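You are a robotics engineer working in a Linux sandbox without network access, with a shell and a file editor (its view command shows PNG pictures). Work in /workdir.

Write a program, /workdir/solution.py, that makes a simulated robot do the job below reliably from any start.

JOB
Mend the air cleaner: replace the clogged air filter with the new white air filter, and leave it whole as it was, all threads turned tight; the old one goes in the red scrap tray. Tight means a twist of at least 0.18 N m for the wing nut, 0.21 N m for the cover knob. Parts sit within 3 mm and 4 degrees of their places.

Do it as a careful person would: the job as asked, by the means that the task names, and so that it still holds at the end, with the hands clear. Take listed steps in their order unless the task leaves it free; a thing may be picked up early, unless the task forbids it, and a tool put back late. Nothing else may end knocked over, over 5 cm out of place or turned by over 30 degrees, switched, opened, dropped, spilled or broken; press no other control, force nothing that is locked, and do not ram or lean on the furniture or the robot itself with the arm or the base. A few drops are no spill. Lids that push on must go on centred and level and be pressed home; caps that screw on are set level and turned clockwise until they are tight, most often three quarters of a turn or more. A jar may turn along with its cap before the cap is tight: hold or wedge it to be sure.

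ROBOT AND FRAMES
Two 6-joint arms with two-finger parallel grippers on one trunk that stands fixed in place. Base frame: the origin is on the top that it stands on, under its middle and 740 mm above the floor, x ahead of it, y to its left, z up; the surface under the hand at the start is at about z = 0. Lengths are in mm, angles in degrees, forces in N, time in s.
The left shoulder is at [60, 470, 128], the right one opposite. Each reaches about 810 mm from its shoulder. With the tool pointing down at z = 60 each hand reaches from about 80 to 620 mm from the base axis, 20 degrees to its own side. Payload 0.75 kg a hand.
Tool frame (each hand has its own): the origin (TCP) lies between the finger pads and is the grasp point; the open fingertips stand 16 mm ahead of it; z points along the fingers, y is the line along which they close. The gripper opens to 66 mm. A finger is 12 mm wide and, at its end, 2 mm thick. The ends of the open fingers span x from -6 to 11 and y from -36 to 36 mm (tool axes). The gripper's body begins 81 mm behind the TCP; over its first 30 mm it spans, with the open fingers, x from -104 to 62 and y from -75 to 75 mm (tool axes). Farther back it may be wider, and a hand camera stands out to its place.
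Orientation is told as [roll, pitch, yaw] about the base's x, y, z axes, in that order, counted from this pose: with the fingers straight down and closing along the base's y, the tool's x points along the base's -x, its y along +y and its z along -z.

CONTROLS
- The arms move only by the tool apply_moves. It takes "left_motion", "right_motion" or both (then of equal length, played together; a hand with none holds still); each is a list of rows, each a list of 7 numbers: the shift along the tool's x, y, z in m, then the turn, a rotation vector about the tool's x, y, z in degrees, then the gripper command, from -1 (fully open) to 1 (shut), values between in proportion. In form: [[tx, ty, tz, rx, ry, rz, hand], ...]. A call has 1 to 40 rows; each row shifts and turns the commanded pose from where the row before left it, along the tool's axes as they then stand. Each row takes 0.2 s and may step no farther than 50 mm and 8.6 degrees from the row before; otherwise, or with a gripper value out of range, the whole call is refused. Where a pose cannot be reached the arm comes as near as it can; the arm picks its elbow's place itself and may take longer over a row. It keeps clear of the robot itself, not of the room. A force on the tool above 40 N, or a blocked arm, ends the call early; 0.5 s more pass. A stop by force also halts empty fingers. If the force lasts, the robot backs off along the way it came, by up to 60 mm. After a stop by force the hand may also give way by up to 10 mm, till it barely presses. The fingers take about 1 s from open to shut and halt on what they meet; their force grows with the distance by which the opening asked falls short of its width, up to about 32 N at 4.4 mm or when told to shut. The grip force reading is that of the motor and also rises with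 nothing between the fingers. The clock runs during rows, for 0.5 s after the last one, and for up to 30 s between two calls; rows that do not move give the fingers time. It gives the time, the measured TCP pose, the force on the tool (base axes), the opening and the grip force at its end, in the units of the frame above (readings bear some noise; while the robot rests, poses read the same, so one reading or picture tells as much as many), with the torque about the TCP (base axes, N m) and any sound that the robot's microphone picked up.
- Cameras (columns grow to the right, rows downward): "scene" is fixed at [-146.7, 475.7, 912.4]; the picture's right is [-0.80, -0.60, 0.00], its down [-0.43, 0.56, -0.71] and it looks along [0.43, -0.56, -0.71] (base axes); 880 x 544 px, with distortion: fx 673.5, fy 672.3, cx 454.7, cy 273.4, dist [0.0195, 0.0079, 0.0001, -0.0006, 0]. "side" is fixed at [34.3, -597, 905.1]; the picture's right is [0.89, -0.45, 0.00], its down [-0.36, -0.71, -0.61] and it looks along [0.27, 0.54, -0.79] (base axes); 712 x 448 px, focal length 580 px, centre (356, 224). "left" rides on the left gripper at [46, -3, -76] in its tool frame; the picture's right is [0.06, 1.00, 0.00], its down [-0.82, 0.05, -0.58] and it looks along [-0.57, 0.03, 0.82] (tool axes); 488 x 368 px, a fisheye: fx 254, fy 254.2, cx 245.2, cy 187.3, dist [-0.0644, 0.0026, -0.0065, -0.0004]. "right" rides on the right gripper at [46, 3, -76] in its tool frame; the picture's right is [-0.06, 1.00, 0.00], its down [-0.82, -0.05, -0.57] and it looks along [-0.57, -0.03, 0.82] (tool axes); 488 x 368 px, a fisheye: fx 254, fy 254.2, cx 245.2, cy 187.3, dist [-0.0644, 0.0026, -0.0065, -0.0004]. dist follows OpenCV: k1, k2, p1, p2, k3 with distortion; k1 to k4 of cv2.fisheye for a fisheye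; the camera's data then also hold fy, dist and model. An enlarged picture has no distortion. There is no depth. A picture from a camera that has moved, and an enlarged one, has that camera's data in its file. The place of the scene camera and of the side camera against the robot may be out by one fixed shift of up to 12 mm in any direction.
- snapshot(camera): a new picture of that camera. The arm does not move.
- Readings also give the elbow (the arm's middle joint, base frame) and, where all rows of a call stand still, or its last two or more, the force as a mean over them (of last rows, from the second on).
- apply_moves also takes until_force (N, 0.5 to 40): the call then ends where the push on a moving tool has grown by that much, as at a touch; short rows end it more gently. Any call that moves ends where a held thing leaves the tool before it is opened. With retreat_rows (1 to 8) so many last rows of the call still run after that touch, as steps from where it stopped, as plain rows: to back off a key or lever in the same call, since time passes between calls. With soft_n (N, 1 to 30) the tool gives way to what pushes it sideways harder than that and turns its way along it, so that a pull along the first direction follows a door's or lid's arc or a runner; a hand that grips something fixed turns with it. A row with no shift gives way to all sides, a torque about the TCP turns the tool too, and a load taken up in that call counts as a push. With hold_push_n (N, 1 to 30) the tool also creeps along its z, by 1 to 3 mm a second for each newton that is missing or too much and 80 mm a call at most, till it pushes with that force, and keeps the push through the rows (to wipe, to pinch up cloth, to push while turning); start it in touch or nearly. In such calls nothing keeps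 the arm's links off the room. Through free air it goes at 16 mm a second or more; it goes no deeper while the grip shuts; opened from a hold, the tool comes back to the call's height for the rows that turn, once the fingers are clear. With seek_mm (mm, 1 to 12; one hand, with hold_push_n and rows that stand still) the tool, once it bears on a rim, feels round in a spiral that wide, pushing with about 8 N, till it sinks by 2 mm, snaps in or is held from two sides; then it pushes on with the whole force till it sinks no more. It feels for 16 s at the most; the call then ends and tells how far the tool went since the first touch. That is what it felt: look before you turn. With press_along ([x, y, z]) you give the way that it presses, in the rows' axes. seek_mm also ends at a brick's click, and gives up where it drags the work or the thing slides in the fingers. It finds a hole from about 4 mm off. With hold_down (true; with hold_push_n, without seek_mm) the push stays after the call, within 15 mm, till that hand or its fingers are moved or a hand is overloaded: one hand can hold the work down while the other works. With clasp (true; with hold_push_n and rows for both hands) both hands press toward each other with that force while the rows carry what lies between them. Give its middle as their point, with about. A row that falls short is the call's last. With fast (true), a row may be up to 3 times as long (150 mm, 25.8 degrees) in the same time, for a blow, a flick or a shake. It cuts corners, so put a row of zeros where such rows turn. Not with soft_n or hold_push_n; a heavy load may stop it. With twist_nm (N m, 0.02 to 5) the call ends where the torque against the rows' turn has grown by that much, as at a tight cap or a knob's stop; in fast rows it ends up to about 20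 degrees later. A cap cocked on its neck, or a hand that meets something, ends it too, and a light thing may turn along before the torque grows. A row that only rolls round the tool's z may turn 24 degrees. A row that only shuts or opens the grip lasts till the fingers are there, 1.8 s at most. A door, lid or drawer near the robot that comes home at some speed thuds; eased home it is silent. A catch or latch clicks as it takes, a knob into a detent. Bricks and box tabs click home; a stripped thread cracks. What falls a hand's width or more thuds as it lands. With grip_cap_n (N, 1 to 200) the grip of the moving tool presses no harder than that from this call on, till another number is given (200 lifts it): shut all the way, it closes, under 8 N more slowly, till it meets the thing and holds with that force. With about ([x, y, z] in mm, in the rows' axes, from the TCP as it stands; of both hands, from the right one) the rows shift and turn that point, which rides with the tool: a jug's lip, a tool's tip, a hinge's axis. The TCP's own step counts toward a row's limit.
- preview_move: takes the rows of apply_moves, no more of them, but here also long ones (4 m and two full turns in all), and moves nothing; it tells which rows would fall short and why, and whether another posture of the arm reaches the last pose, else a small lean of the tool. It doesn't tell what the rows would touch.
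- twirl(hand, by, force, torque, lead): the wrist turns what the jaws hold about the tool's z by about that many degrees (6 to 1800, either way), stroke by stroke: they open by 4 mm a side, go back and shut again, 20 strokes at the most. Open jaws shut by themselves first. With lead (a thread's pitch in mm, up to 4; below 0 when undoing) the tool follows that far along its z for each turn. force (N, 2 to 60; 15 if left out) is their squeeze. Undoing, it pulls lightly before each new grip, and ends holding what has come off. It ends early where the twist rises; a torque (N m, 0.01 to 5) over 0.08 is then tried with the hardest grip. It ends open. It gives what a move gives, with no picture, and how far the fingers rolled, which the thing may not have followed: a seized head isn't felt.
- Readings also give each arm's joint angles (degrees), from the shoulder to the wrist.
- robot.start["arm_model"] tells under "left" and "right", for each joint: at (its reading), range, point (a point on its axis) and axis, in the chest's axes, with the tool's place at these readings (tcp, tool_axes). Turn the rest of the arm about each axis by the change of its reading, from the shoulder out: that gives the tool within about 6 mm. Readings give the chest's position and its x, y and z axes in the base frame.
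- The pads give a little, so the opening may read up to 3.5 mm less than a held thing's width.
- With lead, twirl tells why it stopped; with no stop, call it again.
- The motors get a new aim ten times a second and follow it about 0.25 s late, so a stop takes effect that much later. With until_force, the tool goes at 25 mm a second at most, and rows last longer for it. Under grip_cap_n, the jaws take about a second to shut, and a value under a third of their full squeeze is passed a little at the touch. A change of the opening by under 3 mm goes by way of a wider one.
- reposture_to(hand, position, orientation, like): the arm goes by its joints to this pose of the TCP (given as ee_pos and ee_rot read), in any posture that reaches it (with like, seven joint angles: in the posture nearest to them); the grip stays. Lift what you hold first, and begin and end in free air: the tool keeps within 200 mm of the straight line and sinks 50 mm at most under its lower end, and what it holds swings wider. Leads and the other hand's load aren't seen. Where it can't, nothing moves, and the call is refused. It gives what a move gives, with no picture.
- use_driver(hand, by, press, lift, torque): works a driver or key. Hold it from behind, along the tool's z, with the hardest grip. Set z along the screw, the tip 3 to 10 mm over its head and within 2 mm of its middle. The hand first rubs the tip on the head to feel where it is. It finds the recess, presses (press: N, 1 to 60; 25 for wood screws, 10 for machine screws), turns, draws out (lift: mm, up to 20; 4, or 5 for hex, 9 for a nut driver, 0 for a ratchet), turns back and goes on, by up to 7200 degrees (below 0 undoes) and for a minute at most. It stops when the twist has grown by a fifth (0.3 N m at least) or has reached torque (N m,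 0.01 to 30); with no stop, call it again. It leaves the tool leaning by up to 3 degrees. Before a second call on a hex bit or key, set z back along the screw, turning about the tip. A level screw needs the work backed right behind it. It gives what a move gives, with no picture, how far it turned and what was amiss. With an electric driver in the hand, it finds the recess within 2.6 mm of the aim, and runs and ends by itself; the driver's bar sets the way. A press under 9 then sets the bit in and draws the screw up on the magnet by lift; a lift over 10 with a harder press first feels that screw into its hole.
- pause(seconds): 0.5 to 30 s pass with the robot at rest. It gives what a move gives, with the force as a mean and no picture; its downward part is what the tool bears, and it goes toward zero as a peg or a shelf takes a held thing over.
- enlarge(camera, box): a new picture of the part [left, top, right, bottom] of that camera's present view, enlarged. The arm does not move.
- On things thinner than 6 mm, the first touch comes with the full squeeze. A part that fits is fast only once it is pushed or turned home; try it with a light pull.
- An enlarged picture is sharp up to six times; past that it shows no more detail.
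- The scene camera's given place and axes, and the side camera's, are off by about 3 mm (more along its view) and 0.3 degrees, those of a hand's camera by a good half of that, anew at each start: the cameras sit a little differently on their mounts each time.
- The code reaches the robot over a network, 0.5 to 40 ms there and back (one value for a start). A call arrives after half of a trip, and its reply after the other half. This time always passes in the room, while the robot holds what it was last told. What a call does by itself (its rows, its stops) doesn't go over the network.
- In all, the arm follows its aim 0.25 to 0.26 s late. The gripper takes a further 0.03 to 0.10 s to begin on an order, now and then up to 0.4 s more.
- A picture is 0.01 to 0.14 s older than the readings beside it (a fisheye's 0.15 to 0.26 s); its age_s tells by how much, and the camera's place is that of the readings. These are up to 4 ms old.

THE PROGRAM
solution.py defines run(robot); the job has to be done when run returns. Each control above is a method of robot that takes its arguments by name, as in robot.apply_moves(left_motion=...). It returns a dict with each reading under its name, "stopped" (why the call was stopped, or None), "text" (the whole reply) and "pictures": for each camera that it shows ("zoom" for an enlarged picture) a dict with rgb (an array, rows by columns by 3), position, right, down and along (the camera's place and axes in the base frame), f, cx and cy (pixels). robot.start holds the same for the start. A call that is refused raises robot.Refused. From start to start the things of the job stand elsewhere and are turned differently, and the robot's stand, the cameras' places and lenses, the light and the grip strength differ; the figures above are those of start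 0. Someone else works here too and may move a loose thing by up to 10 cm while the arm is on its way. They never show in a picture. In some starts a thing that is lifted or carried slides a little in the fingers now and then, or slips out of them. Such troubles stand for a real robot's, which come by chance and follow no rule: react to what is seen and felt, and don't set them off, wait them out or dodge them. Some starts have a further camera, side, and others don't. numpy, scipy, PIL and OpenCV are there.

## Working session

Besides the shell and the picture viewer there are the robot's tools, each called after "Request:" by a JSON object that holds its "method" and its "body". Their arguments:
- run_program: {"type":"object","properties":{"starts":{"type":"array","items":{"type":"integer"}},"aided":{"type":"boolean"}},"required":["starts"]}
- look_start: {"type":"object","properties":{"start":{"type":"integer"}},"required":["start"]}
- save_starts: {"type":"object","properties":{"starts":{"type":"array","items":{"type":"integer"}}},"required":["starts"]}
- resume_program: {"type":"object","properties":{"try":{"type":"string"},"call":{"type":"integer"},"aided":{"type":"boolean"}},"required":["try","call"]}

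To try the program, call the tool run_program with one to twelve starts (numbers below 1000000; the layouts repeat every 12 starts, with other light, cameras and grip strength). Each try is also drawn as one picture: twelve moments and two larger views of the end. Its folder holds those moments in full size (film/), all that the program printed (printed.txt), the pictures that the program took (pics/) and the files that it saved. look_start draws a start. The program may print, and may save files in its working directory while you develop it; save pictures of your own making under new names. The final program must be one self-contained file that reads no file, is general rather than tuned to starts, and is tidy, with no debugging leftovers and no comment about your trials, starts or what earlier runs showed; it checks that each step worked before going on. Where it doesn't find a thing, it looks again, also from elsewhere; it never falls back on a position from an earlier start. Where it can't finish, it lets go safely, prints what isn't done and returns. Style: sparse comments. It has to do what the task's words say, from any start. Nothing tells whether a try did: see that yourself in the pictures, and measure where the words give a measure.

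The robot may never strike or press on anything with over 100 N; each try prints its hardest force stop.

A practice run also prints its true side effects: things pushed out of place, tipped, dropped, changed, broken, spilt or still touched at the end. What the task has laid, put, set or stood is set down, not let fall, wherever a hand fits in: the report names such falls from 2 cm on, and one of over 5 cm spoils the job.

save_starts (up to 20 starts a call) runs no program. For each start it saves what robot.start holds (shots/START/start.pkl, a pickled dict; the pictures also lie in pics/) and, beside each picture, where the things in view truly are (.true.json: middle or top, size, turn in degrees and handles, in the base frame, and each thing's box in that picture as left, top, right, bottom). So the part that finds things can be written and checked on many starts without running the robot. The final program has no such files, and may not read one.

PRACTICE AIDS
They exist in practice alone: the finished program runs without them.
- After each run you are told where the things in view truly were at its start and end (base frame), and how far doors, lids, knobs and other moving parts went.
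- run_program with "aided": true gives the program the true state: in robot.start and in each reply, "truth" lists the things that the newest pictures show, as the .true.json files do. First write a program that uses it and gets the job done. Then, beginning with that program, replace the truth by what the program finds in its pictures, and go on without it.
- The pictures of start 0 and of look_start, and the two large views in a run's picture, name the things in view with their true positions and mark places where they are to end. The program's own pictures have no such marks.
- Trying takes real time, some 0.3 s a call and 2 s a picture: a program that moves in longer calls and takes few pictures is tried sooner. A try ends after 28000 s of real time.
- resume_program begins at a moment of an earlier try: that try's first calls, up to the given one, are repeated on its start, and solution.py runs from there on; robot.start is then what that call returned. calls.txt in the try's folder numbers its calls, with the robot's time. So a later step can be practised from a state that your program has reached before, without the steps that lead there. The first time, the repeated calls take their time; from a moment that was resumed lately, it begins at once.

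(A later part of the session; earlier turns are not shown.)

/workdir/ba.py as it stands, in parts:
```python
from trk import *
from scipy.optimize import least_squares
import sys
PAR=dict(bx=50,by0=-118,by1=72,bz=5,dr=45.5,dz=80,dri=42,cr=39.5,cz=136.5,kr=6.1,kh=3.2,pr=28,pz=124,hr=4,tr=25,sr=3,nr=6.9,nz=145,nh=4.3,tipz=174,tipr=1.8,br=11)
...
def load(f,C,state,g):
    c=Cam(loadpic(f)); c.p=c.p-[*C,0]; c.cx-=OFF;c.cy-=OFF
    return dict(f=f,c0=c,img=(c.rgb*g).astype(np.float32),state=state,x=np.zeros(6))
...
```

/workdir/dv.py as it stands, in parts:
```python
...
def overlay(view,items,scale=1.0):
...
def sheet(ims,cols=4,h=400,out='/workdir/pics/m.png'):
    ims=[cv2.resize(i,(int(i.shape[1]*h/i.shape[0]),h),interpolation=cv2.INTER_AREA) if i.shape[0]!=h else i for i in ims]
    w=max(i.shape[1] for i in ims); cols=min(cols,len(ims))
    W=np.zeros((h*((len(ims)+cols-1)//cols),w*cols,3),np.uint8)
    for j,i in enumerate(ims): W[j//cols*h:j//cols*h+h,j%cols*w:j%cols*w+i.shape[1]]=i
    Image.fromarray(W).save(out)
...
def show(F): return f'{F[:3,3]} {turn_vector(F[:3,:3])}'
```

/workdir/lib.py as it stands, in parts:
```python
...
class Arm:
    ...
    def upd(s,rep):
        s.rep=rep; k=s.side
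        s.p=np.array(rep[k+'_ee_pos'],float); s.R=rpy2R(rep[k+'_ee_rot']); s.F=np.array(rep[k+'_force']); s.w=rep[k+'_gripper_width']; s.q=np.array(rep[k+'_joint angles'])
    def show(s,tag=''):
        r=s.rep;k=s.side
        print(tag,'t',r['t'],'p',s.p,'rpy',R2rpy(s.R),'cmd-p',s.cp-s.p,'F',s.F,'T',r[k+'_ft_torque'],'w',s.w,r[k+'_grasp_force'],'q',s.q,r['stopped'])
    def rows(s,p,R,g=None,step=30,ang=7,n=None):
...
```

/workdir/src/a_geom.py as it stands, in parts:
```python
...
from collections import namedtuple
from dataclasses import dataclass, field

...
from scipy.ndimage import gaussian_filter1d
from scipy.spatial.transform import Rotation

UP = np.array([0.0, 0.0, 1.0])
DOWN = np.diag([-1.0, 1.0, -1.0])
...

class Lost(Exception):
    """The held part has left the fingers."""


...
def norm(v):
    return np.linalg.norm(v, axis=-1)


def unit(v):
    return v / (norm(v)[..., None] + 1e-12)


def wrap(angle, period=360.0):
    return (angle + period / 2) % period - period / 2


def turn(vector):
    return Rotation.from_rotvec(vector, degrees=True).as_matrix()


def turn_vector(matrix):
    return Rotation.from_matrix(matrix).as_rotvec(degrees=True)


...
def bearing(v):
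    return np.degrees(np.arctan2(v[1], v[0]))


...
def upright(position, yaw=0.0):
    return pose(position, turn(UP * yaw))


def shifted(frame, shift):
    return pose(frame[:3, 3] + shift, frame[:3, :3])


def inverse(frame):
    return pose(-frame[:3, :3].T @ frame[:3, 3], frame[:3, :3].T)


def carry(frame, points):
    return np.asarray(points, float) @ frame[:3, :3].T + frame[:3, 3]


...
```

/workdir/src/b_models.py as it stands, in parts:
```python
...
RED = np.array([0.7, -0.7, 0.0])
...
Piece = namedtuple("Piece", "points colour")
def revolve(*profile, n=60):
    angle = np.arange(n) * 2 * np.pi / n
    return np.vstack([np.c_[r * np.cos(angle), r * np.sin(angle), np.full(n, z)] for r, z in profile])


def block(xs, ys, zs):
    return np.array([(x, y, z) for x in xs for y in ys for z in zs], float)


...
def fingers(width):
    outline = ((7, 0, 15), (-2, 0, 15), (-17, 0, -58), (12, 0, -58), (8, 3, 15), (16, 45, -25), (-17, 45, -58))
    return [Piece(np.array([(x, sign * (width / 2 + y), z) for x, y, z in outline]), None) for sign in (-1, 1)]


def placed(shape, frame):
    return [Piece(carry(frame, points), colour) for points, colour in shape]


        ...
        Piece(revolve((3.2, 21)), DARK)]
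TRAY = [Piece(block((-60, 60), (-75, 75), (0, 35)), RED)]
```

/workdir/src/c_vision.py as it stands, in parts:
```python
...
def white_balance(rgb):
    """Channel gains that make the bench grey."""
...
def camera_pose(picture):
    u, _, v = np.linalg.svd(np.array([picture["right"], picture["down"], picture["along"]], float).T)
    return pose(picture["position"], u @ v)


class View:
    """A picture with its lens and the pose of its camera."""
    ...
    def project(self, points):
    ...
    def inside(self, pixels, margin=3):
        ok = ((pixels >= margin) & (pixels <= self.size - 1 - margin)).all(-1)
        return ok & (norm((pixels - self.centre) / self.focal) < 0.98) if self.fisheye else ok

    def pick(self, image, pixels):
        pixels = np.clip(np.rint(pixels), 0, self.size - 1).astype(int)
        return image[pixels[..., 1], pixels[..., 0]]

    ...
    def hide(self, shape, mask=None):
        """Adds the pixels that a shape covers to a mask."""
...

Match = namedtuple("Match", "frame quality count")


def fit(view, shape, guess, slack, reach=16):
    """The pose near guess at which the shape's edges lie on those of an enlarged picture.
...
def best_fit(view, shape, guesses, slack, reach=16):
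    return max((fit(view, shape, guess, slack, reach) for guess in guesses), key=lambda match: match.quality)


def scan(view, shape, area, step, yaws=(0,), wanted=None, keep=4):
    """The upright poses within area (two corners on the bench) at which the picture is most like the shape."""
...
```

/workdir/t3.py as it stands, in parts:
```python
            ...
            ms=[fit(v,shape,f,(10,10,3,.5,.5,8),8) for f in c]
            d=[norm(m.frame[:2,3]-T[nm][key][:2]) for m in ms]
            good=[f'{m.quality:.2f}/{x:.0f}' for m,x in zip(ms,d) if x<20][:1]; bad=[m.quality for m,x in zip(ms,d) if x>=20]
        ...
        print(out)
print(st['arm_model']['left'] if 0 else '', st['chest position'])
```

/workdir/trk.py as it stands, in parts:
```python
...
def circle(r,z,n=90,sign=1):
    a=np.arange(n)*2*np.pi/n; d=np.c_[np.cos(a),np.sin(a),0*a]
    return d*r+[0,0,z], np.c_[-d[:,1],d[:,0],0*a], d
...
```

```bash
cd /workdir; sed -i "s/T\[nm\]\[key\]\[:2\]/T[nm].get('top',T[nm].get('centre'))[:2]/" t3.py; python3 t3.py
```

```text
0 scene | r0 ['0.83/8'] bad 0.24 2.3s | r0 ['0.72/8'] bad 0.51 0.7s | r0 ['0.90/2'] bad 0.37 0.5s
0 side  | r0 ['0.61/5'] bad 0.26 2.5s | r0 ['0.75/13'] bad 0.19 0.7s | r0 ['0.86/5'] bad 0.33 0.5s
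1 scene | r0 ['0.76/11'] bad 0.30 2.9s | r4 [] bad 0.57 0.7s | r0 ['0.71/13'] bad 0.41 0.5s
1 side  | r0 ['0.86/6'] bad 0.41 2.5s | r0 ['0.65/10'] bad 0.44 0.5s | r0 ['0.71/7'] bad 0.63 0.4s
2 scene | r0 ['0.85/7'] bad 0.28 2.9s | r0 ['0.38/13'] bad 0.43 0.6s | r0 ['0.83/6'] bad 0.47 0.5s
2 side  | r0 ['0.81/7'] bad 0.49 2.7s | r0 ['0.47/10'] bad 0.20 0.4s | r0 ['0.72/7'] bad 0.67 0.4s
3 scene | r0 ['0.65/2'] bad 0.22 2.3s | r0 ['0.46/4'] bad 0.18 0.6s | r0 ['0.80/3'] bad 0.35 0.6s
3 side  | r0 ['0.90/4'] bad 0.31 2.0s | r0 ['0.76/4'] bad 0.50 0.6s | r0 ['0.81/2'] bad 0.39 0.5s
4 scene | r0 ['0.83/8'] bad 0.30 2.3s | r0 ['0.75/7'] bad 0.49 0.7s | r0 ['0.90/5'] bad 0.38 0.6s
4 side  | r0 ['0.92/17'] bad 0.48 2.0s | r4 [] bad 0.88 0.6s | r0 ['0.81/17'] bad 0.65 0.5s
5 scene | r0 ['0.89/5'] bad 0.25 3.0s | r0 ['0.41/1'] bad 0.67 0.6s | r0 ['0.86/6'] bad 0.61 0.6s
5 side  | r0 ['0.84/7'] bad 0.31 3.4s | r0 ['0.59/11'] bad 0.48 0.4s | r0 ['0.67/8'] bad 0.64 0.4s
6 scene | r0 ['0.81/7'] bad 0.42 3.1s | r0 ['0.60/13'] bad 0.23 0.7s | r0 ['0.89/4'] bad 0.38 0.6s
6 side  | r0 ['0.88/14'] bad 0.24 2.7s | r0 ['0.50/19'] bad 0.59 0.7s | r0 ['0.79/12'] bad 0.45 0.5s
7 scene | r0 ['0.77/10'] bad 0.19 2.6s | r4 [] bad 0.79 0.7s | r0 ['0.73/9'] bad 0.41 0.6s
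7 side  | r0 ['0.79/2'] bad 0.37 2.3s | r1 ['0.46/7'] bad 0.46 0.5s | r0 ['0.75/2'] bad 0.65 0.4s
8 scene | r0 ['0.69/4'] bad 0.19 3.7s | r0 ['0.52/12'] bad 0.24 0.8s | r0 ['0.76/2'] bad 0.43 0.6s
8 side  | r0 ['0.74/12'] bad 0.26 2.8s | r0 ['0.47/15'] bad 0.49 0.5s | r0 ['0.72/11'] bad 0.61 0.5s
9 scene | r0 ['0.92/5'] bad 0.30 3.0s | r0 ['0.70/8'] bad 0.50 0.9s | r0 ['0.81/4'] bad 0.41 0.6s
9 side  | r0 ['0.68/9'] bad 0.25 3.3s | r0 ['0.76/9'] bad 0.54 0.8s | r0 ['0.83/6'] bad 0.45 0.6s
10 scene | r0 ['0.83/18'] bad 0.42 2.8s | r0 ['0.89/15'] bad 0.28 0.6s | r0 ['0.96/15'] bad 0.47 0.6s
10 side  | r0 ['0.90/7'] bad 0.44 2.3s | r0 ['0.64/7'] bad 0.33 0.6s | r0 ['0.76/7'] bad 0.54 0.5s
11 scene | r0 ['0.77/9'] bad 0.19 2.6s | r4 [] bad 0.77 0.7s | r0 ['0.66/8'] bad 0.41 0.5s
11 side  | r0 ['0.54/4'] bad 0.26 2.1s | r0 ['0.74/6'] bad 0.35 0.6s | r0 ['0.90/2'] bad 0.47 0.5s
12 scene | r0 ['0.79/9'] bad 0.16 2.6s | r0 ['0.60/10'] bad 0.51 0.5s | r0 ['0.91/6'] bad 0.42 0.7s
12 side  | r0 ['0.92/9'] bad 0.37 2.2s | r0 ['0.49/16'] bad 0.41 0.6s | r0 ['0.73/10'] bad 0.60 0.5s
13 scene | r0 ['0.80/9'] bad 0.21 3.0s | r0 ['0.41/15'] bad 0.46 0.7s | r0 ['0.71/6'] bad 0.43 0.6s
13 side  | r0 ['0.80/4'] bad 0.25 2.1s | r0 ['0.56/7'] bad 0.48 0.5s | r1 ['0.72/5'] bad 0.84 0.4s
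14 scene | r0 ['0.75/9'] bad 0.25 1.9s | r0 ['0.74/9'] bad 0.31 0.5s | r0 ['0.80/10'] bad 0.45 0.5s
14 side  | r0 ['0.81/3'] bad 0.38 2.3s | r0 ['0.56/6'] bad 0.48 0.4s | r0 ['0.79/2'] bad 0.55 0.4s
15 scene | r0 ['0.91/11'] bad 0.43 2.4s | r0 ['0.77/17'] bad 0.50 0.6s | r0 ['0.85/9'] bad 0.36 0.5s
15 side  | r0 ['0.79/7'] bad 0.18 2.5s | r0 ['0.66/8'] bad 0.52 0.6s | r0 ['0.79/5'] bad 0.36 0.5s
16 scene | r0 ['0.84/6'] bad 0.20 2.1s | r0 ['0.69/9'] bad 0.21 0.5s | r0 ['0.96/3'] bad 0.37 0.5s
16 side  | r0 ['0.95/2'] bad 0.34 2.2s | r0 ['0.57/8'] bad 0.42 0.5s | r0 ['0.87/3'] bad 0.54 0.6s
17 scene | r0 ['0.90/1'] bad 0.34 2.5s | r0 ['0.45/3'] bad 0.42 0.5s | r0 ['0.83/3'] bad 0.41 0.5s
17 side  | r0 ['0.89/4'] bad 0.50 2.7s | r0 ['0.51/3'] bad 0.47 0.6s | r0 ['0.80/4'] bad 0.55 0.5s
18 scene | r0 ['0.93/8'] bad 0.43 2.8s | r0 ['0.35/7'] bad 0.41 0.6s | r0 ['0.81/11'] bad 0.46 0.6s
18 side  | r0 ['0.72/8'] bad 0.32 2.8s | r0 ['0.65/12'] bad 0.26 0.4s | r0 ['0.74/6'] bad 0.60 0.5s
19 scene | r0 ['0.81/9'] bad 0.29 2.2s | r0 ['0.53/6'] bad 0.44 0.8s | r1 ['0.53/8'] bad 0.52 0.6s
19 side  | r0 ['0.92/9'] bad 0.49 2.0s | r0 ['0.69/14'] bad 0.24 0.5s | r0 ['0.78/6'] bad 0.58 0.5s
 [-0.1, -0.0, 127.9]
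```

```bash
cd /workdir; cat > t4.py <<'E'
from dv import *
AREA=((-60,-600),(620,600)); ims=[]
def crop(v,items,F,h=80):
    im=overlay(v,items,scale=3); c=(v.project(F[:3,3]+15*UP)*3).astype(int); im=np.pad(im,((h*3,h*3),(h*3,h*3),(0,0)))
    return im[c[1]:c[1]+6*h,c[0]:c[0]+6*h]
for k,cam,nm in ((0,'scene','t'),(1,'scene','t'),(7,'scene','t'),(4,'side','t'),(11,'scene','t'),(18,'scene','t'),(13,'side','f'),(19,'scene','f')):
    st=pickle.load(open(f'shots/{k}/start.pkl','rb'))
    T={t['name']:t for t in json.load(open(f'shots/{k}/pics/000_{cam}.true.json'))['things']}
    p=st['pictures'][cam]; v=View(p,white_balance(p['rgb']),camera_pose(p))
    shape=TRAY if nm=='t' else NEW_FILTER
    c=scan(v,shape,AREA,9,range(-90,90,15),RED) if nm=='t' else scan(v,shape,AREA,4)
    m=fit(v,shape,c[0],(10,10,3,.5,.5,8),8); print(k,show(m.frame),T.get('red scrap tray'))
    ims.append(crop(v,[(shape,m.frame)],m.frame))
sheet(ims,4,380)
E
python3 t4.py
```

```text
0 [284.59  93.65  -9.63] [0.36 0.32 0.09] {'name': 'red scrap tray', 'top': [280.0, 100.0, 4.0], 'size': [140.0, 110.0], 'yaw': -90.0}
1 [193.97 318.93  -3.61] [-0.41  0.23 -0.99] {'name': 'red scrap tray', 'centre': [180.0, 300.0, 18.0], 'size': [150.0, 120.0, 35.0], 'yaw': -90.0, 'tilt': 0, 'foot_top_z': [0.0, 35.0], 'box': [354, 259, 454, 326]}
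7 [294.93 415.33  -5.92] [-0.79  0.4  -0.16] {'name': 'red scrap tray', 'centre': [280.0, 400.0, 18.0], 'size': [150.0, 120.0, 35.0], 'yaw': -90.0, 'tilt': 0, 'foot_top_z': [0.0, 35.0], 'box': [176, 296, 280, 365]}
4 [275.02 123.12  -1.83] [-0.28 -0.04 -0.75] {'name': 'red scrap tray', 'top': [280.0, 100.0, 4.0], 'size': [140.0, 110.0], 'yaw': -90.0}
11 [294.02 315.65  -7.36] [-0.79  0.27  0.02] {'name': 'red scrap tray', 'centre': [280.0, 300.0, 18.0], 'size': [150.0, 120.0, 35.0], 'yaw': -90.0, 'tilt': 0, 'foot_top_z': [0.0, 35.0], 'box': [341, 235, 456, 326]}
18 [278.79 393.31  -2.71] [-0.59  0.05 -2.61] {'name': 'red scrap tray', 'centre': [280.0, 400.0, 18.0], 'size': [150.0, 120.0, 35.0], 'yaw': -90.0, 'tilt': 0, 'foot_top_z': [0.0, 35.0], 'box': [311, 154, 394, 229]}
13 [563.38 563.61   0.85] [0.02 0.02 0.2 ] {'name': 'red scrap tray', 'centre': [180.0, 300.0, 18.0], 'size': [150.0, 120.0, 35.0], 'yaw': -90.0, 'tilt': 0, 'foot_top_z': [0.0, 35.0], 'box': [249, 230, 304, 265]}
19 [529.43 235.66   0.02] [ 0.   -0.01 -0.04] {'name': 'red scrap tray', 'centre': [280.0, 400.0, 18.0], 'size': [150.0, 120.0, 35.0], 'yaw': -90.0, 'tilt': 0, 'foot_top_z': [0.0, 35.0], 'box': [385, 347, 479, 441]}
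```

View /workdir/pics/m.png

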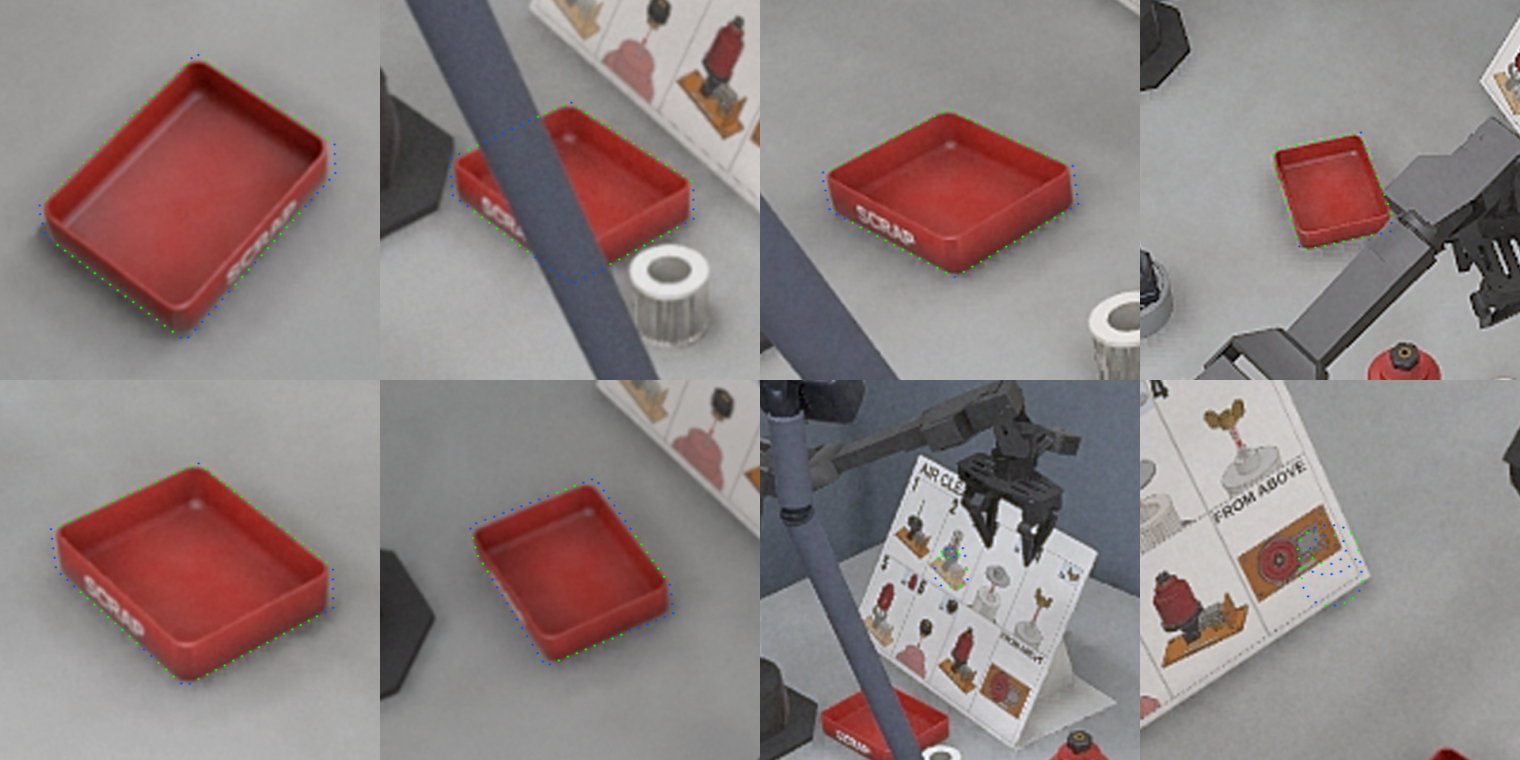

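```bash
cd /workdir; cat > t5.py <<'E'
from dv import *
V=[]
for k in (0,3,4,7,9,10,11,14,15,16,18):
    st=pickle.load(open(f'shots/{k}/start.pkl','rb'))
    T={t['name']:t for t in json.load(open(f'shots/{k}/pics/000_scene.true.json'))['things']}
    p=st['pictures']['scene']; t=T['red scrap tray']
    V.append((View(p,white_balance(p['rgb']),camera_pose(p)),upright([*t.get('top',t.get('centre'))[:2],0],t['yaw']+90)))
def tray(a,b,r,h,tp): return [Piece(np.vstack([revolve((r-tp,0),(r,h),n=24)+c for c in block((r-a,a-r),(r-b,b-r),[0])]),RED)]
for P in [(60,75,12,35,0),(58,73,12,35,0),(57,72,12,35,0),(57,72,12,32,0),(57,72,12,30,0),(58,73,12,32,2),(58,73,12,35,2),(60,75,12,35,4),(57,72,9,34,0),(56,71,9,34,0),(57,72,12,34,1)]:
    ms=[fit(v,tray(*P),g,(10,10,10,.3,.3,5),10) for v,g in V]
    print(P,np.mean([m.quality for m in ms]).round(2),np.mean([m.frame[2,3] for m in ms]).round(1))
st=pickle.load(open('shots/5/start.pkl','rb')); print(json.dumps(st['arm_model']['right'])[:900])
for k in range(12):
    T={}
    for f in glob.glob(f'shots/{k}/pics/*.true.json'):
        for t in json.load(open(f))['things']: T[t['name']]=t
    l=T.get('leaflet'); st=pickle.load(open(f'shots/{k}/start.pkl','rb')); print(k,l and (l['centre'],l['yaw']),st['left_ee_pos'],st['right_ee_pos'])
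E
python3 t5.py
```

```text
(60, 75, 12, 35, 0) 0.85 -15.4
(58, 73, 12, 35, 0) 0.82 -5.0
(57, 72, 12, 35, 0) 0.79 2.1
(57, 72, 12, 32, 0) 0.81 9.3
(57, 72, 12, 30, 0) 0.83 14.8
(58, 73, 12, 32, 2) 0.84 9.2
(58, 73, 12, 35, 2) 0.81 1.8
(60, 75, 12, 35, 4) 0.88 -6.4
(57, 72, 9, 34, 0) 0.81 3.5
(56, 71, 9, 34, 0) 0.79 9.7
(57, 72, 12, 34, 1) 0.79 6.5
{"at": [13.43, -10.72, 0.0, 81.67, -0.14, 109.75, 13.2], "range": [[-175.0, 175.0], [-104.0, 70.0], [0.0, 0.0], [2.0, 178.0], [-175.0, 175.0], [-105.0, 126.0], [-175.0, 175.0]], "point": [[60.0, -470.0, -48.0], [60.0, -470.0, 0.0], [60.0, -470.0, 0.0], [62.6, -469.4, 305.9], [246.5, -425.5, 371.2], [338.4, -403.5, 403.8], [337.2, -404.0, 299.1]], "axis": [[0.0, 0.0, 1.0], [-0.2323, 0.9726, 0.0], [0.0, 0.0, 0.0], [-0.2323, 0.9726, 0.0], [0.9194, 0.2196, 0.3265], [-0.2315, 0.9728, -0.0023], [-0.0114, -0.0051, -0.9999]], "slides": [false, false, false, false, false, false, false], "tcp": [336.2, -404.5, 204.1], "tool_axes": [[-0.9999, -0.0023, 0.0106], [-0.0024, 1.0, -0.0051], [-0.0106, -0.0051, -0.9999]]}
0 None [300.6, 470.6, 327.8] [328.5, -459.6, 332.1]
1 ([396.0, 327.0, 133.0], -99.0) [264.9, 116.3, 330.5] [300.6, -470.4, 325.2]
2 ([380.0, 286.0, 133.0], -80.0) [300.2, 469.9, 326.9] [323.6, -368.3, 332.0]
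3 ([537.0, 439.0, 133.0], -79.0) [292.3, 199.6, 330.8] [300.7, -470.1, 325.2]
4 None [301.0, 470.4, 328.5] [319.3, -332.0, 331.7]
5 ([361.0, 276.0, 133.0], -71.0) [300.4, 469.5, 327.3] [336.4, -404.4, 332.2]
6 ([535.0, 420.0, 133.0], -84.0) [313.8, 275.8, 331.6] [300.7, -469.8, 325.1]
7 ([652.0, 398.0, 133.0], -104.0) [304.5, 287.1, 331.0] [300.1, -470.3, 324.8]
8 ([325.0, 172.0, 133.0], -97.0) [300.7, 470.5, 327.4] [282.5, -308.6, 331.7]
9 ([367.0, 328.0, 133.0], -75.0) [300.6, 470.2, 327.7] [312.9, -357.5, 331.8]
10 ([582.0, 396.0, 133.0], -103.0) [311.8, 279.3, 331.1] [300.6, -470.1, 325.1]
11 None [265.9, 112.2, 330.4] [257.7, -130.1, 330.4]
```

```bash
cd /workdir; python3 - <<'E'
s=open('/workdir/src/b_models.py').read()
s=s.replace("TRAY = [Piece(block((-60, 60), (-75, 75), (0, 35)), RED)]","TRAY = [Piece(np.vstack([revolve((8, 0), (12, 35), n=24) + at for at in block((-47, 47), (-62, 62), [0])]), RED)]")
open('/workdir/src/b_models.py','w').write(s)
E
cat > src/c_zmap.py <<'E'
def bare_bench(view):
    """The pixels that show nothing but the bench top."""
    image = cv2.GaussianBlur(view.image, (0, 0), 1.3) + 5
    level = image.mean(2)
    rough = np.hypot(*np.gradient(np.log(level))) > 0.016
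    plain = ~rough & (np.ptp(image, axis=2) < 0.13 * level)
    count, labels = cv2.connectedComponents(cv2.erode(np.uint8(plain), np.ones((3, 3))), connectivity=4)
    pixels = view.project(block(np.arange(50, 500, 10), np.arange(-500, 500, 10), [0]))
    votes = np.bincount(view.pick(labels, pixels[view.inside(pixels)]), minlength=count + 1)[1:count]
    if votes.sum() < 100:
        return np.zeros(level.shape, bool)
    levels = np.bincount(labels.ravel(), level.ravel())[1:] / np.bincount(labels.ravel())[1:]
    usual = np.median(np.repeat(levels, votes))
    bare = np.r_[False, (votes >= 25) & (np.abs(np.log(levels / usual)) < 0.22)][labels]
    return cv2.morphologyEx(np.uint8(bare & (level > 0.55 * usual)), cv2.MORPH_CLOSE, np.ones((3, 3))) > 0


class Relief:
    """For each cell of the bench, the height above which some camera has seen free air."""

    STEP = 10
    CORNER = np.array([-150, -700])

    def __init__(self):
        self.cells = block(*(np.arange(low, 700, self.STEP) for low in self.CORNER), [0]).reshape(-1, 140, 3)
        self.top = np.full(self.cells.shape[:2], 270.0)

    def carve(self, view):
        bare = bare_bench(view) & (view.hidden == 0)
        for z in range(0, 270, 15):
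            pixels = view.project(self.cells + z * UP)
            free = view.inside(pixels) & view.pick(bare, pixels)
            self.top[free] = np.minimum(self.top[free], z)

    def heights(self, shapes, margin):
        """A lookup of the height of things within margin of points, with these shapes added."""
        top = self.top.copy()
        for points, _ in shapes:
            cells = np.rint((points[:, 1::-1] - self.CORNER[::-1]) / self.STEP).astype(np.int32)
            top = np.maximum(top, cv2.fillConvexPoly(np.zeros_like(top), cv2.convexHull(cells), points[:, 2].max()))
        size = 2 * round(margin / self.STEP) + 1
        top = cv2.dilate(top, cv2.getStructuringElement(cv2.MORPH_ELLIPSE, (size, size)))

        def lookup(points):
            cells = np.clip(np.rint((points[..., :2] - self.CORNER) / self.STEP), 0, np.array(top.shape) - 1)
            return top[cells[..., 0].astype(int), cells[..., 1].astype(int)]
        return lookup


E
cat > t6.py <<'E'
from dv import *
ims=[]
for k in range(20):
    st=pickle.load(open(f'shots/{k}/start.pkl','rb')); R=Relief()
    for cam,p in st['pictures'].items():
        if cam=='side' and k%2: continue
        v=View(p,white_balance(p['rgb']),camera_pose(p)); R.carve(v)
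    im=cv2.applyColorMap(np.uint8(np.where(R.top>0,50+R.top*.75,0)),cv2.COLORMAP_INFERNO)[::-1,::-1,::-1].copy()
    im=cv2.resize(im,None,fx=3,fy=3,interpolation=cv2.INTER_NEAREST)
    for f in glob.glob(f'shots/{k}/pics/*.true.json'):
        for t in json.load(open(f))['things']:
            c=t.get('top',t.get('centre')); px=lambda c:(int((700-c[1])*.3),int((700-c[0])*.3))
            if t['name'] in('leaflet','red scrap tray','beige paver'):
                q=carry(upright([*c[:2],0],t['yaw']),np.array([(1,1,0),(1,-1,0),(-1,-1,0),(-1,1,0)])*[t['size'][0]/2,t['size'][1]/2,0]); cv2.polylines(im,[np.array([px(x) for x in q])],True,(0,255,0))
            else: cv2.circle(im,px(c),int(t['size'][0]*.15),(0,255,0))
    cv2.putText(im,str(k),(3,14),0,.5,(0,0,255),2); ims.append(im)
sheet(ims,4,255)
E
python3 t6.py
```

```text
(no output)
```

View /workdir/pics/m.png

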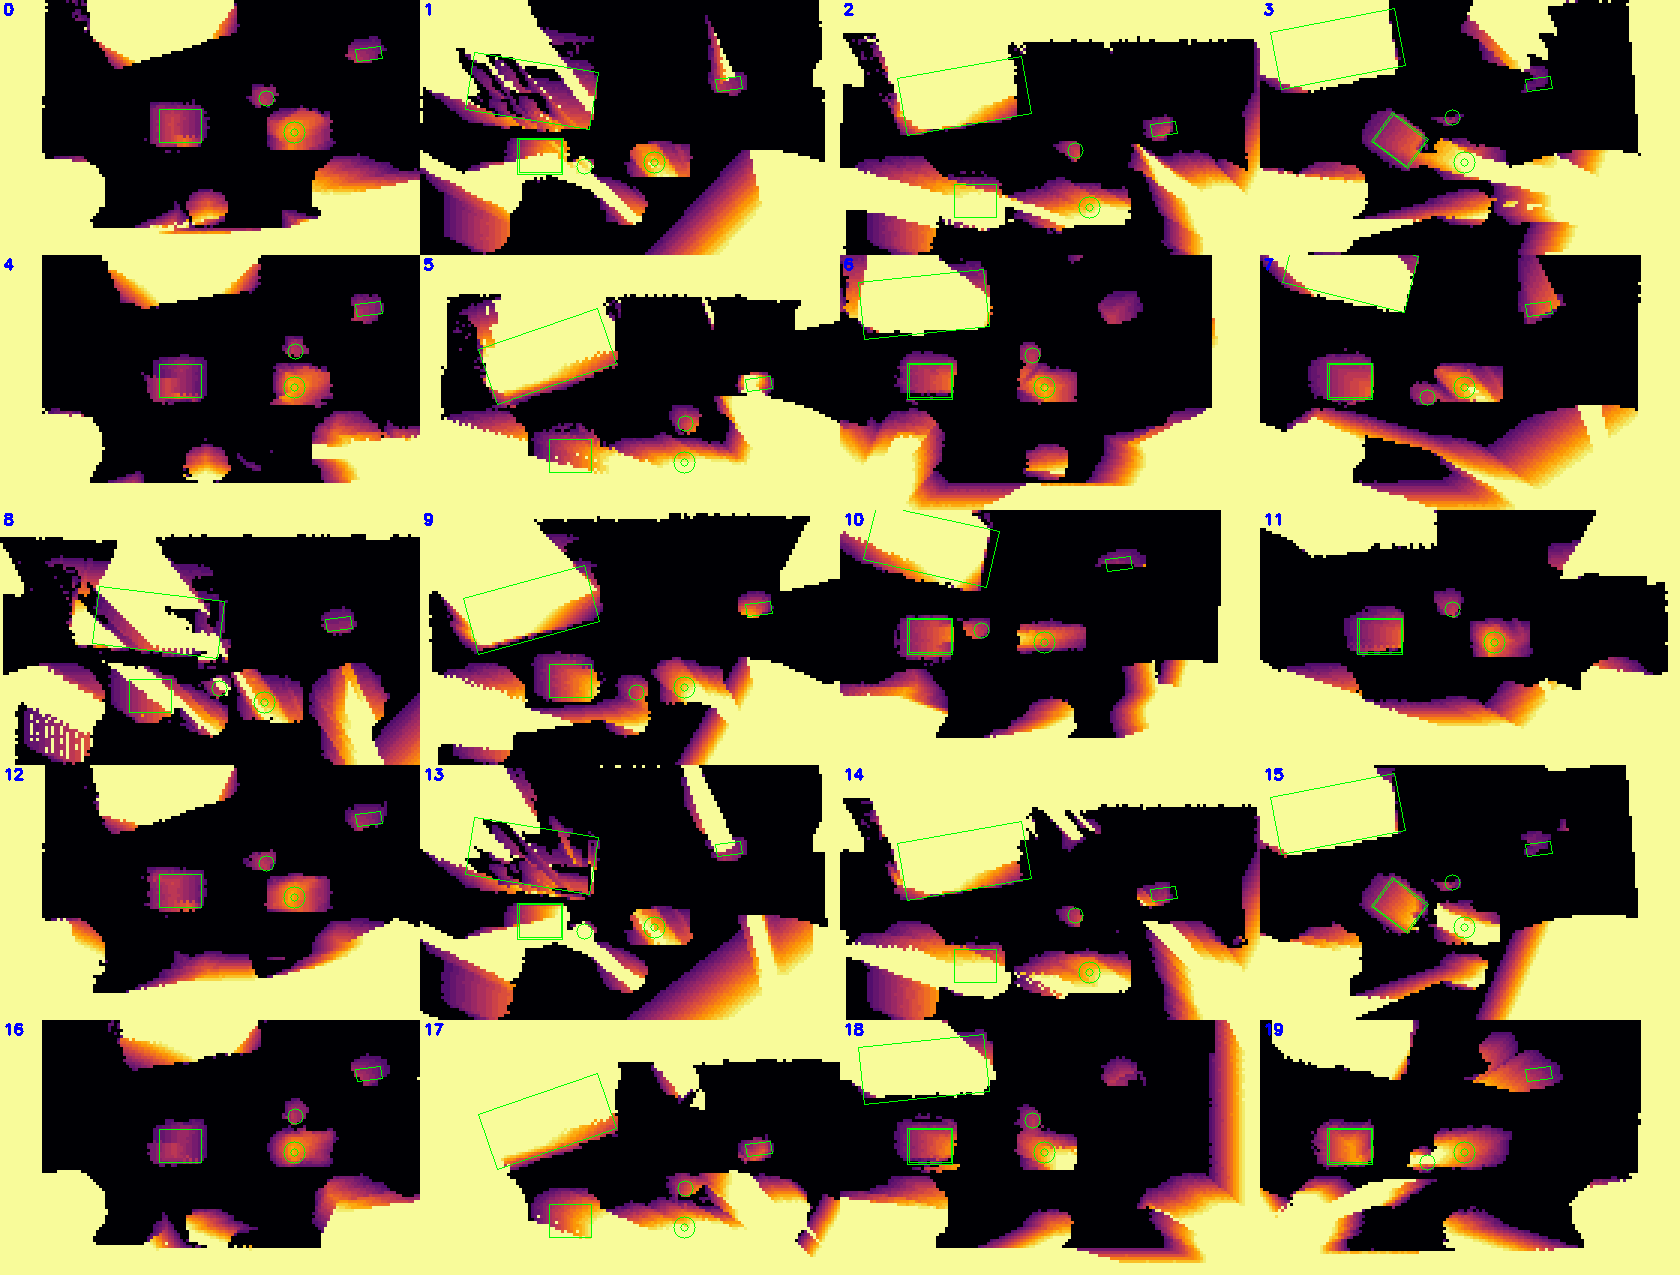

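```bash
cd /workdir; python3 - <<'E'
s=open('/workdir/src/a_geom.py').read()
s=s.replace("from dataclasses import dataclass, field","from dataclasses import dataclass")
s=s.replace("from scipy.spatial","from scipy.optimize import least_squares\nfrom scipy.spatial")
s=s.rstrip()+'''


def nudged(frame, change):
    """The frame shifted, and turned about its own origin, by a change given in the base's axes."""
    return pose(frame[:3, 3] + change[:3], turn(change[3:]) @ frame[:3, :3])


def change_between(start, end):
    return np.r_[end[:3, 3] - start[:3, 3], turn_vector(end[:3, :3] @ start[:3, :3].T)]


def line(start, end, step=30.0):
    """Poses that lead straight from start to end, a row apart."""
    change = change_between(start, end)
    count = int(max(norm(change[:3]) / step, norm(change[3:]) / 7)) + 1
    return [nudged(start, change * (k + 1) / count) for k in range(count)]


'''
open('/workdir/src/a_geom.py','w').write(s)
E
cat > src/d_hand.py <<'E'
# ---------------------------------------------------------------- hands

OPEN = 66.0
ARM_REACH = 598.0
WRIST_CENTRE = np.array([0.0, 0.0, -200.0])
LOOK_BOX = [120, 0, 370, 250]
# Points on the underside of the fingers and of the gripper's body, in the tool's frame.
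HAND_HULL = np.vstack([block((-6, 11), (-36, 36), [16]), block((-15, 15), (-56, 56), [-15]),
                       block((-15, 15), (-75, 75), [-45]), block(np.linspace(-104, 62, 7), (-75, -25, 25, 75), [-81])])


class Hand:
    """One arm. Its pose is its reading put right by what its camera has seen."""

    def __init__(self, robot, side):
        start = robot.start
        self.robot, self.side = robot, side
        self.shoulder = np.add(start["chest position"], start["arm_model"][side]["point"][1])
        self.note(start)
        self.aim = self.home = self.reading
        self.opening = OPEN
        self.eye = inverse(self.reading) @ camera_pose(start["pictures"][side])
        self.gains = None
        self.error = np.zeros(6)
        self.lag = np.zeros(6)
        self.part = self.grasp = None

    def note(self, reply):
        rotation = Rotation.from_euler("xyz", reply[self.side + "_ee_rot"], degrees=True).as_matrix()
        self.reading = pose(reply[self.side + "_ee_pos"], rotation @ DOWN)
        self.width = reply[self.side + "_gripper_width"]
        self.wrist = reply[self.side + "_joint angles"][-1]
        self.twist = np.dot(reply[self.side + "_ft_torque"], self.reading[:3, 2])

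    @property
    def pose(self):
        return nudged(self.reading, self.error)

    def correct(self, view, correction):
        """Takes on that the view was truly taken from a corrected pose."""
        self.error = change_between(self.reading, correction @ self.pose)
        view.frame = correction @ view.frame

    def distance(self, point):
        return norm((point - self.shoulder)[..., :2])

    def wrist_at(self, frame):
        return wrap(bearing(frame[:3, 3] - self.shoulder) - bearing(-frame[:3, 0]))

    def aim_for(self, target):
        """The command that brings the tool to a true pose, leaning outward if it lies too far off."""
        aim = nudged(nudged(target, -self.error), self.lag)
        axis = unit(np.cross(aim[:3, 3] - self.shoulder, UP))
        for _ in range(45):
            if norm(carry(aim, WRIST_CENTRE) - self.shoulder) > ARM_REACH:
                aim = nudged(aim, np.r_[0, 0, 0, axis])
        return aim

    def follow(self, path, **guard):
        """Moves the aim through these poses. Returns whether the guard stopped it; any other stop is raised."""
        for first in range(0, len(path), 40):
            frames = [self.aim, *path[first:first + 40]]
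            steps = [inverse(a) @ b for a, b in zip(frames, frames[1:])]
            rows = [np.r_[s[:3, 3] / 1000, turn_vector(s[:3, :3]), 1 - 2 * self.opening / OPEN].tolist() for s in steps]
            reply = self.robot.apply_moves(**{self.side + "_motion": rows}, **guard)
            self.note(reply)
            self.aim, stop = frames[-1], reply["stopped"]
            if stop and "now the measured" in reply["text"]:
                self.aim = self.reading
            elif stop:
                passed = [frame for a, b in zip(frames, frames[1:]) for frame in line(a, b, 0.3)]
                self.aim = min(passed, key=lambda frame: norm(change_between(frame, self.reading)))
            if self.part and self.width < self.part.width - 6:
                raise Lost(f"the {self.part.name} slipped out")
            if stop and self.aim is self.reading:
                raise Blocked(f"the {self.side} hand met something")
            if stop:
                return True
        return False

    def move(self, target):
        self.follow(line(self.aim, self.aim_for(target), 25 if self.part else 35))

    def rise(self, height):
        self.follow(line(self.aim, shifted(self.aim, UP * height), 10))

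    def roll(self, angle, rise=0.0, rate=23.0, **guard):
        count = int(abs(angle) / rate) + 1
        step = pose(-UP * rise / count, turn(UP * angle / count))
        return self.follow([self.aim @ np.linalg.matrix_power(step, k + 1) for k in range(count)], **guard)

    def turn_to(self, target):
        angle = self.wrist_at(self.aim_for(target)) - self.wrist_at(self.aim)
        if abs(angle) > 12:
            self.roll(angle)

    def approach(self, target, tolerance=0.6):
        """Comes down on the target, each time the same way so that friction acts alike, till it is met."""
        for _ in range(4):
            aim = self.aim_for(target)
            above = shifted(aim, 14 * UP + 4 * unit(np.cross(UP, aim[:3, 3] - self.shoulder)))
            self.follow([*line(self.aim, above, 20), *line(above, aim, 5), aim])
            self.lag = change_between(self.reading, self.aim)
            miss = change_between(self.pose, target)
            if norm(miss * [1, 1, 0.4, 0.5, 0.5, 0.15]) < tolerance:
                break

    def lower(self, depth, force=5.0):
        """Goes down till something is touched, by depth at most."""
        floor = self.pose[2, 3] - depth
        for _ in range(4):
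            before = self.pose[2, 3]
            end = shifted(self.aim, UP * (floor - before))
            if not self.follow(line(self.aim, end, 5), until_force=force):
                return False
            if before - self.pose[2, 3] < 1.0:
                break
        return True

    def set_jaws(self, opening):
        self.opening = min(opening, OPEN)
        self.follow([self.aim])

    def close_on(self, part):
        self.set_jaws(0)
        if not -4.5 < self.width - part.width < 3:
            self.set_jaws(part.width + 20)
            return False
        self.part, self.grasp = part, inverse(self.pose) @ part.frame
        return True

    def release(self):
        part, self.part = self.part, None
        part.frame = self.pose @ self.grasp
        self.set_jaws(part.width + 16)

    def tool_for(self, frame):
        """The pose of the tool that puts the held part at this frame."""
        return frame @ inverse(self.grasp)

    def view(self, picture):
        if self.gains is None:
            self.gains = white_balance(picture["rgb"])
        view = View(picture, self.gains, self.pose @ self.eye)
        view.hide(placed(fingers(self.width), self.pose))
        return view

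    def look(self):
        """An enlarged picture taken at rest. It also tells how a held part sits in the fingers."""
        self.note(self.robot.pause(seconds=0.6))
        view = self.view(self.robot.enlarge(camera=self.side, box=LOOK_BOX)["pictures"]["zoom"])
        if self.part:
            expected = self.pose @ self.grasp
            match = fit(view, self.part.shape, expected, (3, 3, 3, 3, 3, 6))
            if match.quality < GOOD:
                slid = [expected @ pose((x, 0, z)) for x in (-4, 0, 4) for z in (-10, -5, 0)]
                match = best_fit(view, self.part.shape, slid, (4, 4, 4, 8, 8, 8), 24)
            if match.quality >= FAIR:
                self.grasp = inverse(self.pose) @ match.frame
            view.hide(placed(self.part.shape, self.pose @ self.grasp))
        return view


E
python3 - <<'E'
s=open('/workdir/src/a_geom.py').read()
s=s.replace('''class Lost(Exception):
    """The held part has left the fingers."""
''','''class Mishap(Exception):
    """A step went wrong and can be tried again."""


class Lost(Mishap):
    """The held part has left the fingers."""


class Blocked(Mishap):
    """The arm was stopped by something in its way."""
''')
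open('/workdir/src/a_geom.py','w').write(s)
s=open('/workdir/src/c_vision.py').read()
s=s.replace('Match = namedtuple("Match", "frame quality count")\n','Match = namedtuple("Match", "frame quality count")\nFAIR, GOOD = 0.45, 0.6\n')
open('/workdir/src/c_vision.py','w').write(s)
E
grep -h -i "commanded" runs/00*/printed.txt | sort | uniq -c | sort -rn | head -8 | cut -c1-420
```

```text
      1 up t 192.1 p [ 258.7 -277.5  166.1] rpy [ 1.4  1.7 90.4] cmd-p [ 0.49 -1.65 42.62] F [2.3 1.3 4. ] T [-0.22, 0.15, 0.01] w 5.5 31.9 q [ 44.2 -12.7   0.  115.8  -0.3  79.1 -46.1] stopped in row 3 (right hand): the force on the tool passed its limit at 61 N (the readings are from after the stop); the commanded pose is now the measured one
      1 touch t 94.3 p [ 379.4 -400.2   24.7] rpy [-0.3  0.2 30.3] cmd-p [ -1.3   0.3 -27.5] F [-1.4  0.4  0.1] T [0.01, -0.23, 0.01] w 27.7 32.2 q [ 12.5   7.4   0.  122.7  -0.4  50.1 -17.5] stopped in row 6 (right hand): the force on the tool changed by as much as was asked; the commanded pose now lies on the row's line, as far along as the tool got
      1 touch t 207.2 p [ 261.5 -275.5  166.8] rpy [ 22.4   4.7 109. ] cmd-p [1802.1 -572.7    0. ] F [-3.  -2.8 -2.3] T [0.38, -0.47, -0.02] w 10.9 31.9 q [ 41.    1.1   0.  103.5   4.2  97.8 -67.4] stopped in row 3 (right hand): the force on the tool changed by as much as was asked; the commanded pose now lies on the row's line, as far along as the tool got
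      1 touch t 123.9 p [ 303.7 -520.5   89.7] rpy [-0.6 -0.7 42.9] cmd-p [ -3.4   0.2 -20.8] F [ 1.9 -0.6  0.3] T [-0.18, -0.33, 0.0] w 49.5 32.1 q [-11.8 -14.5   0.  133.1   0.1  60.5 -54.8] stopped in row 9 (right hand): the force on the tool changed by as much as was asked; the commanded pose now lies on the row's line, as far along as the tool got
      1     > stopped in row 9 (right hand): the force on the tool changed by as much as was asked; the commanded pose now lies on the row's line, as far along as the tool got
      1     > stopped in row 6 (right hand): the force on the tool changed by as much as was asked; the commanded pose now lies on the row's line, as far along as the tool got
```

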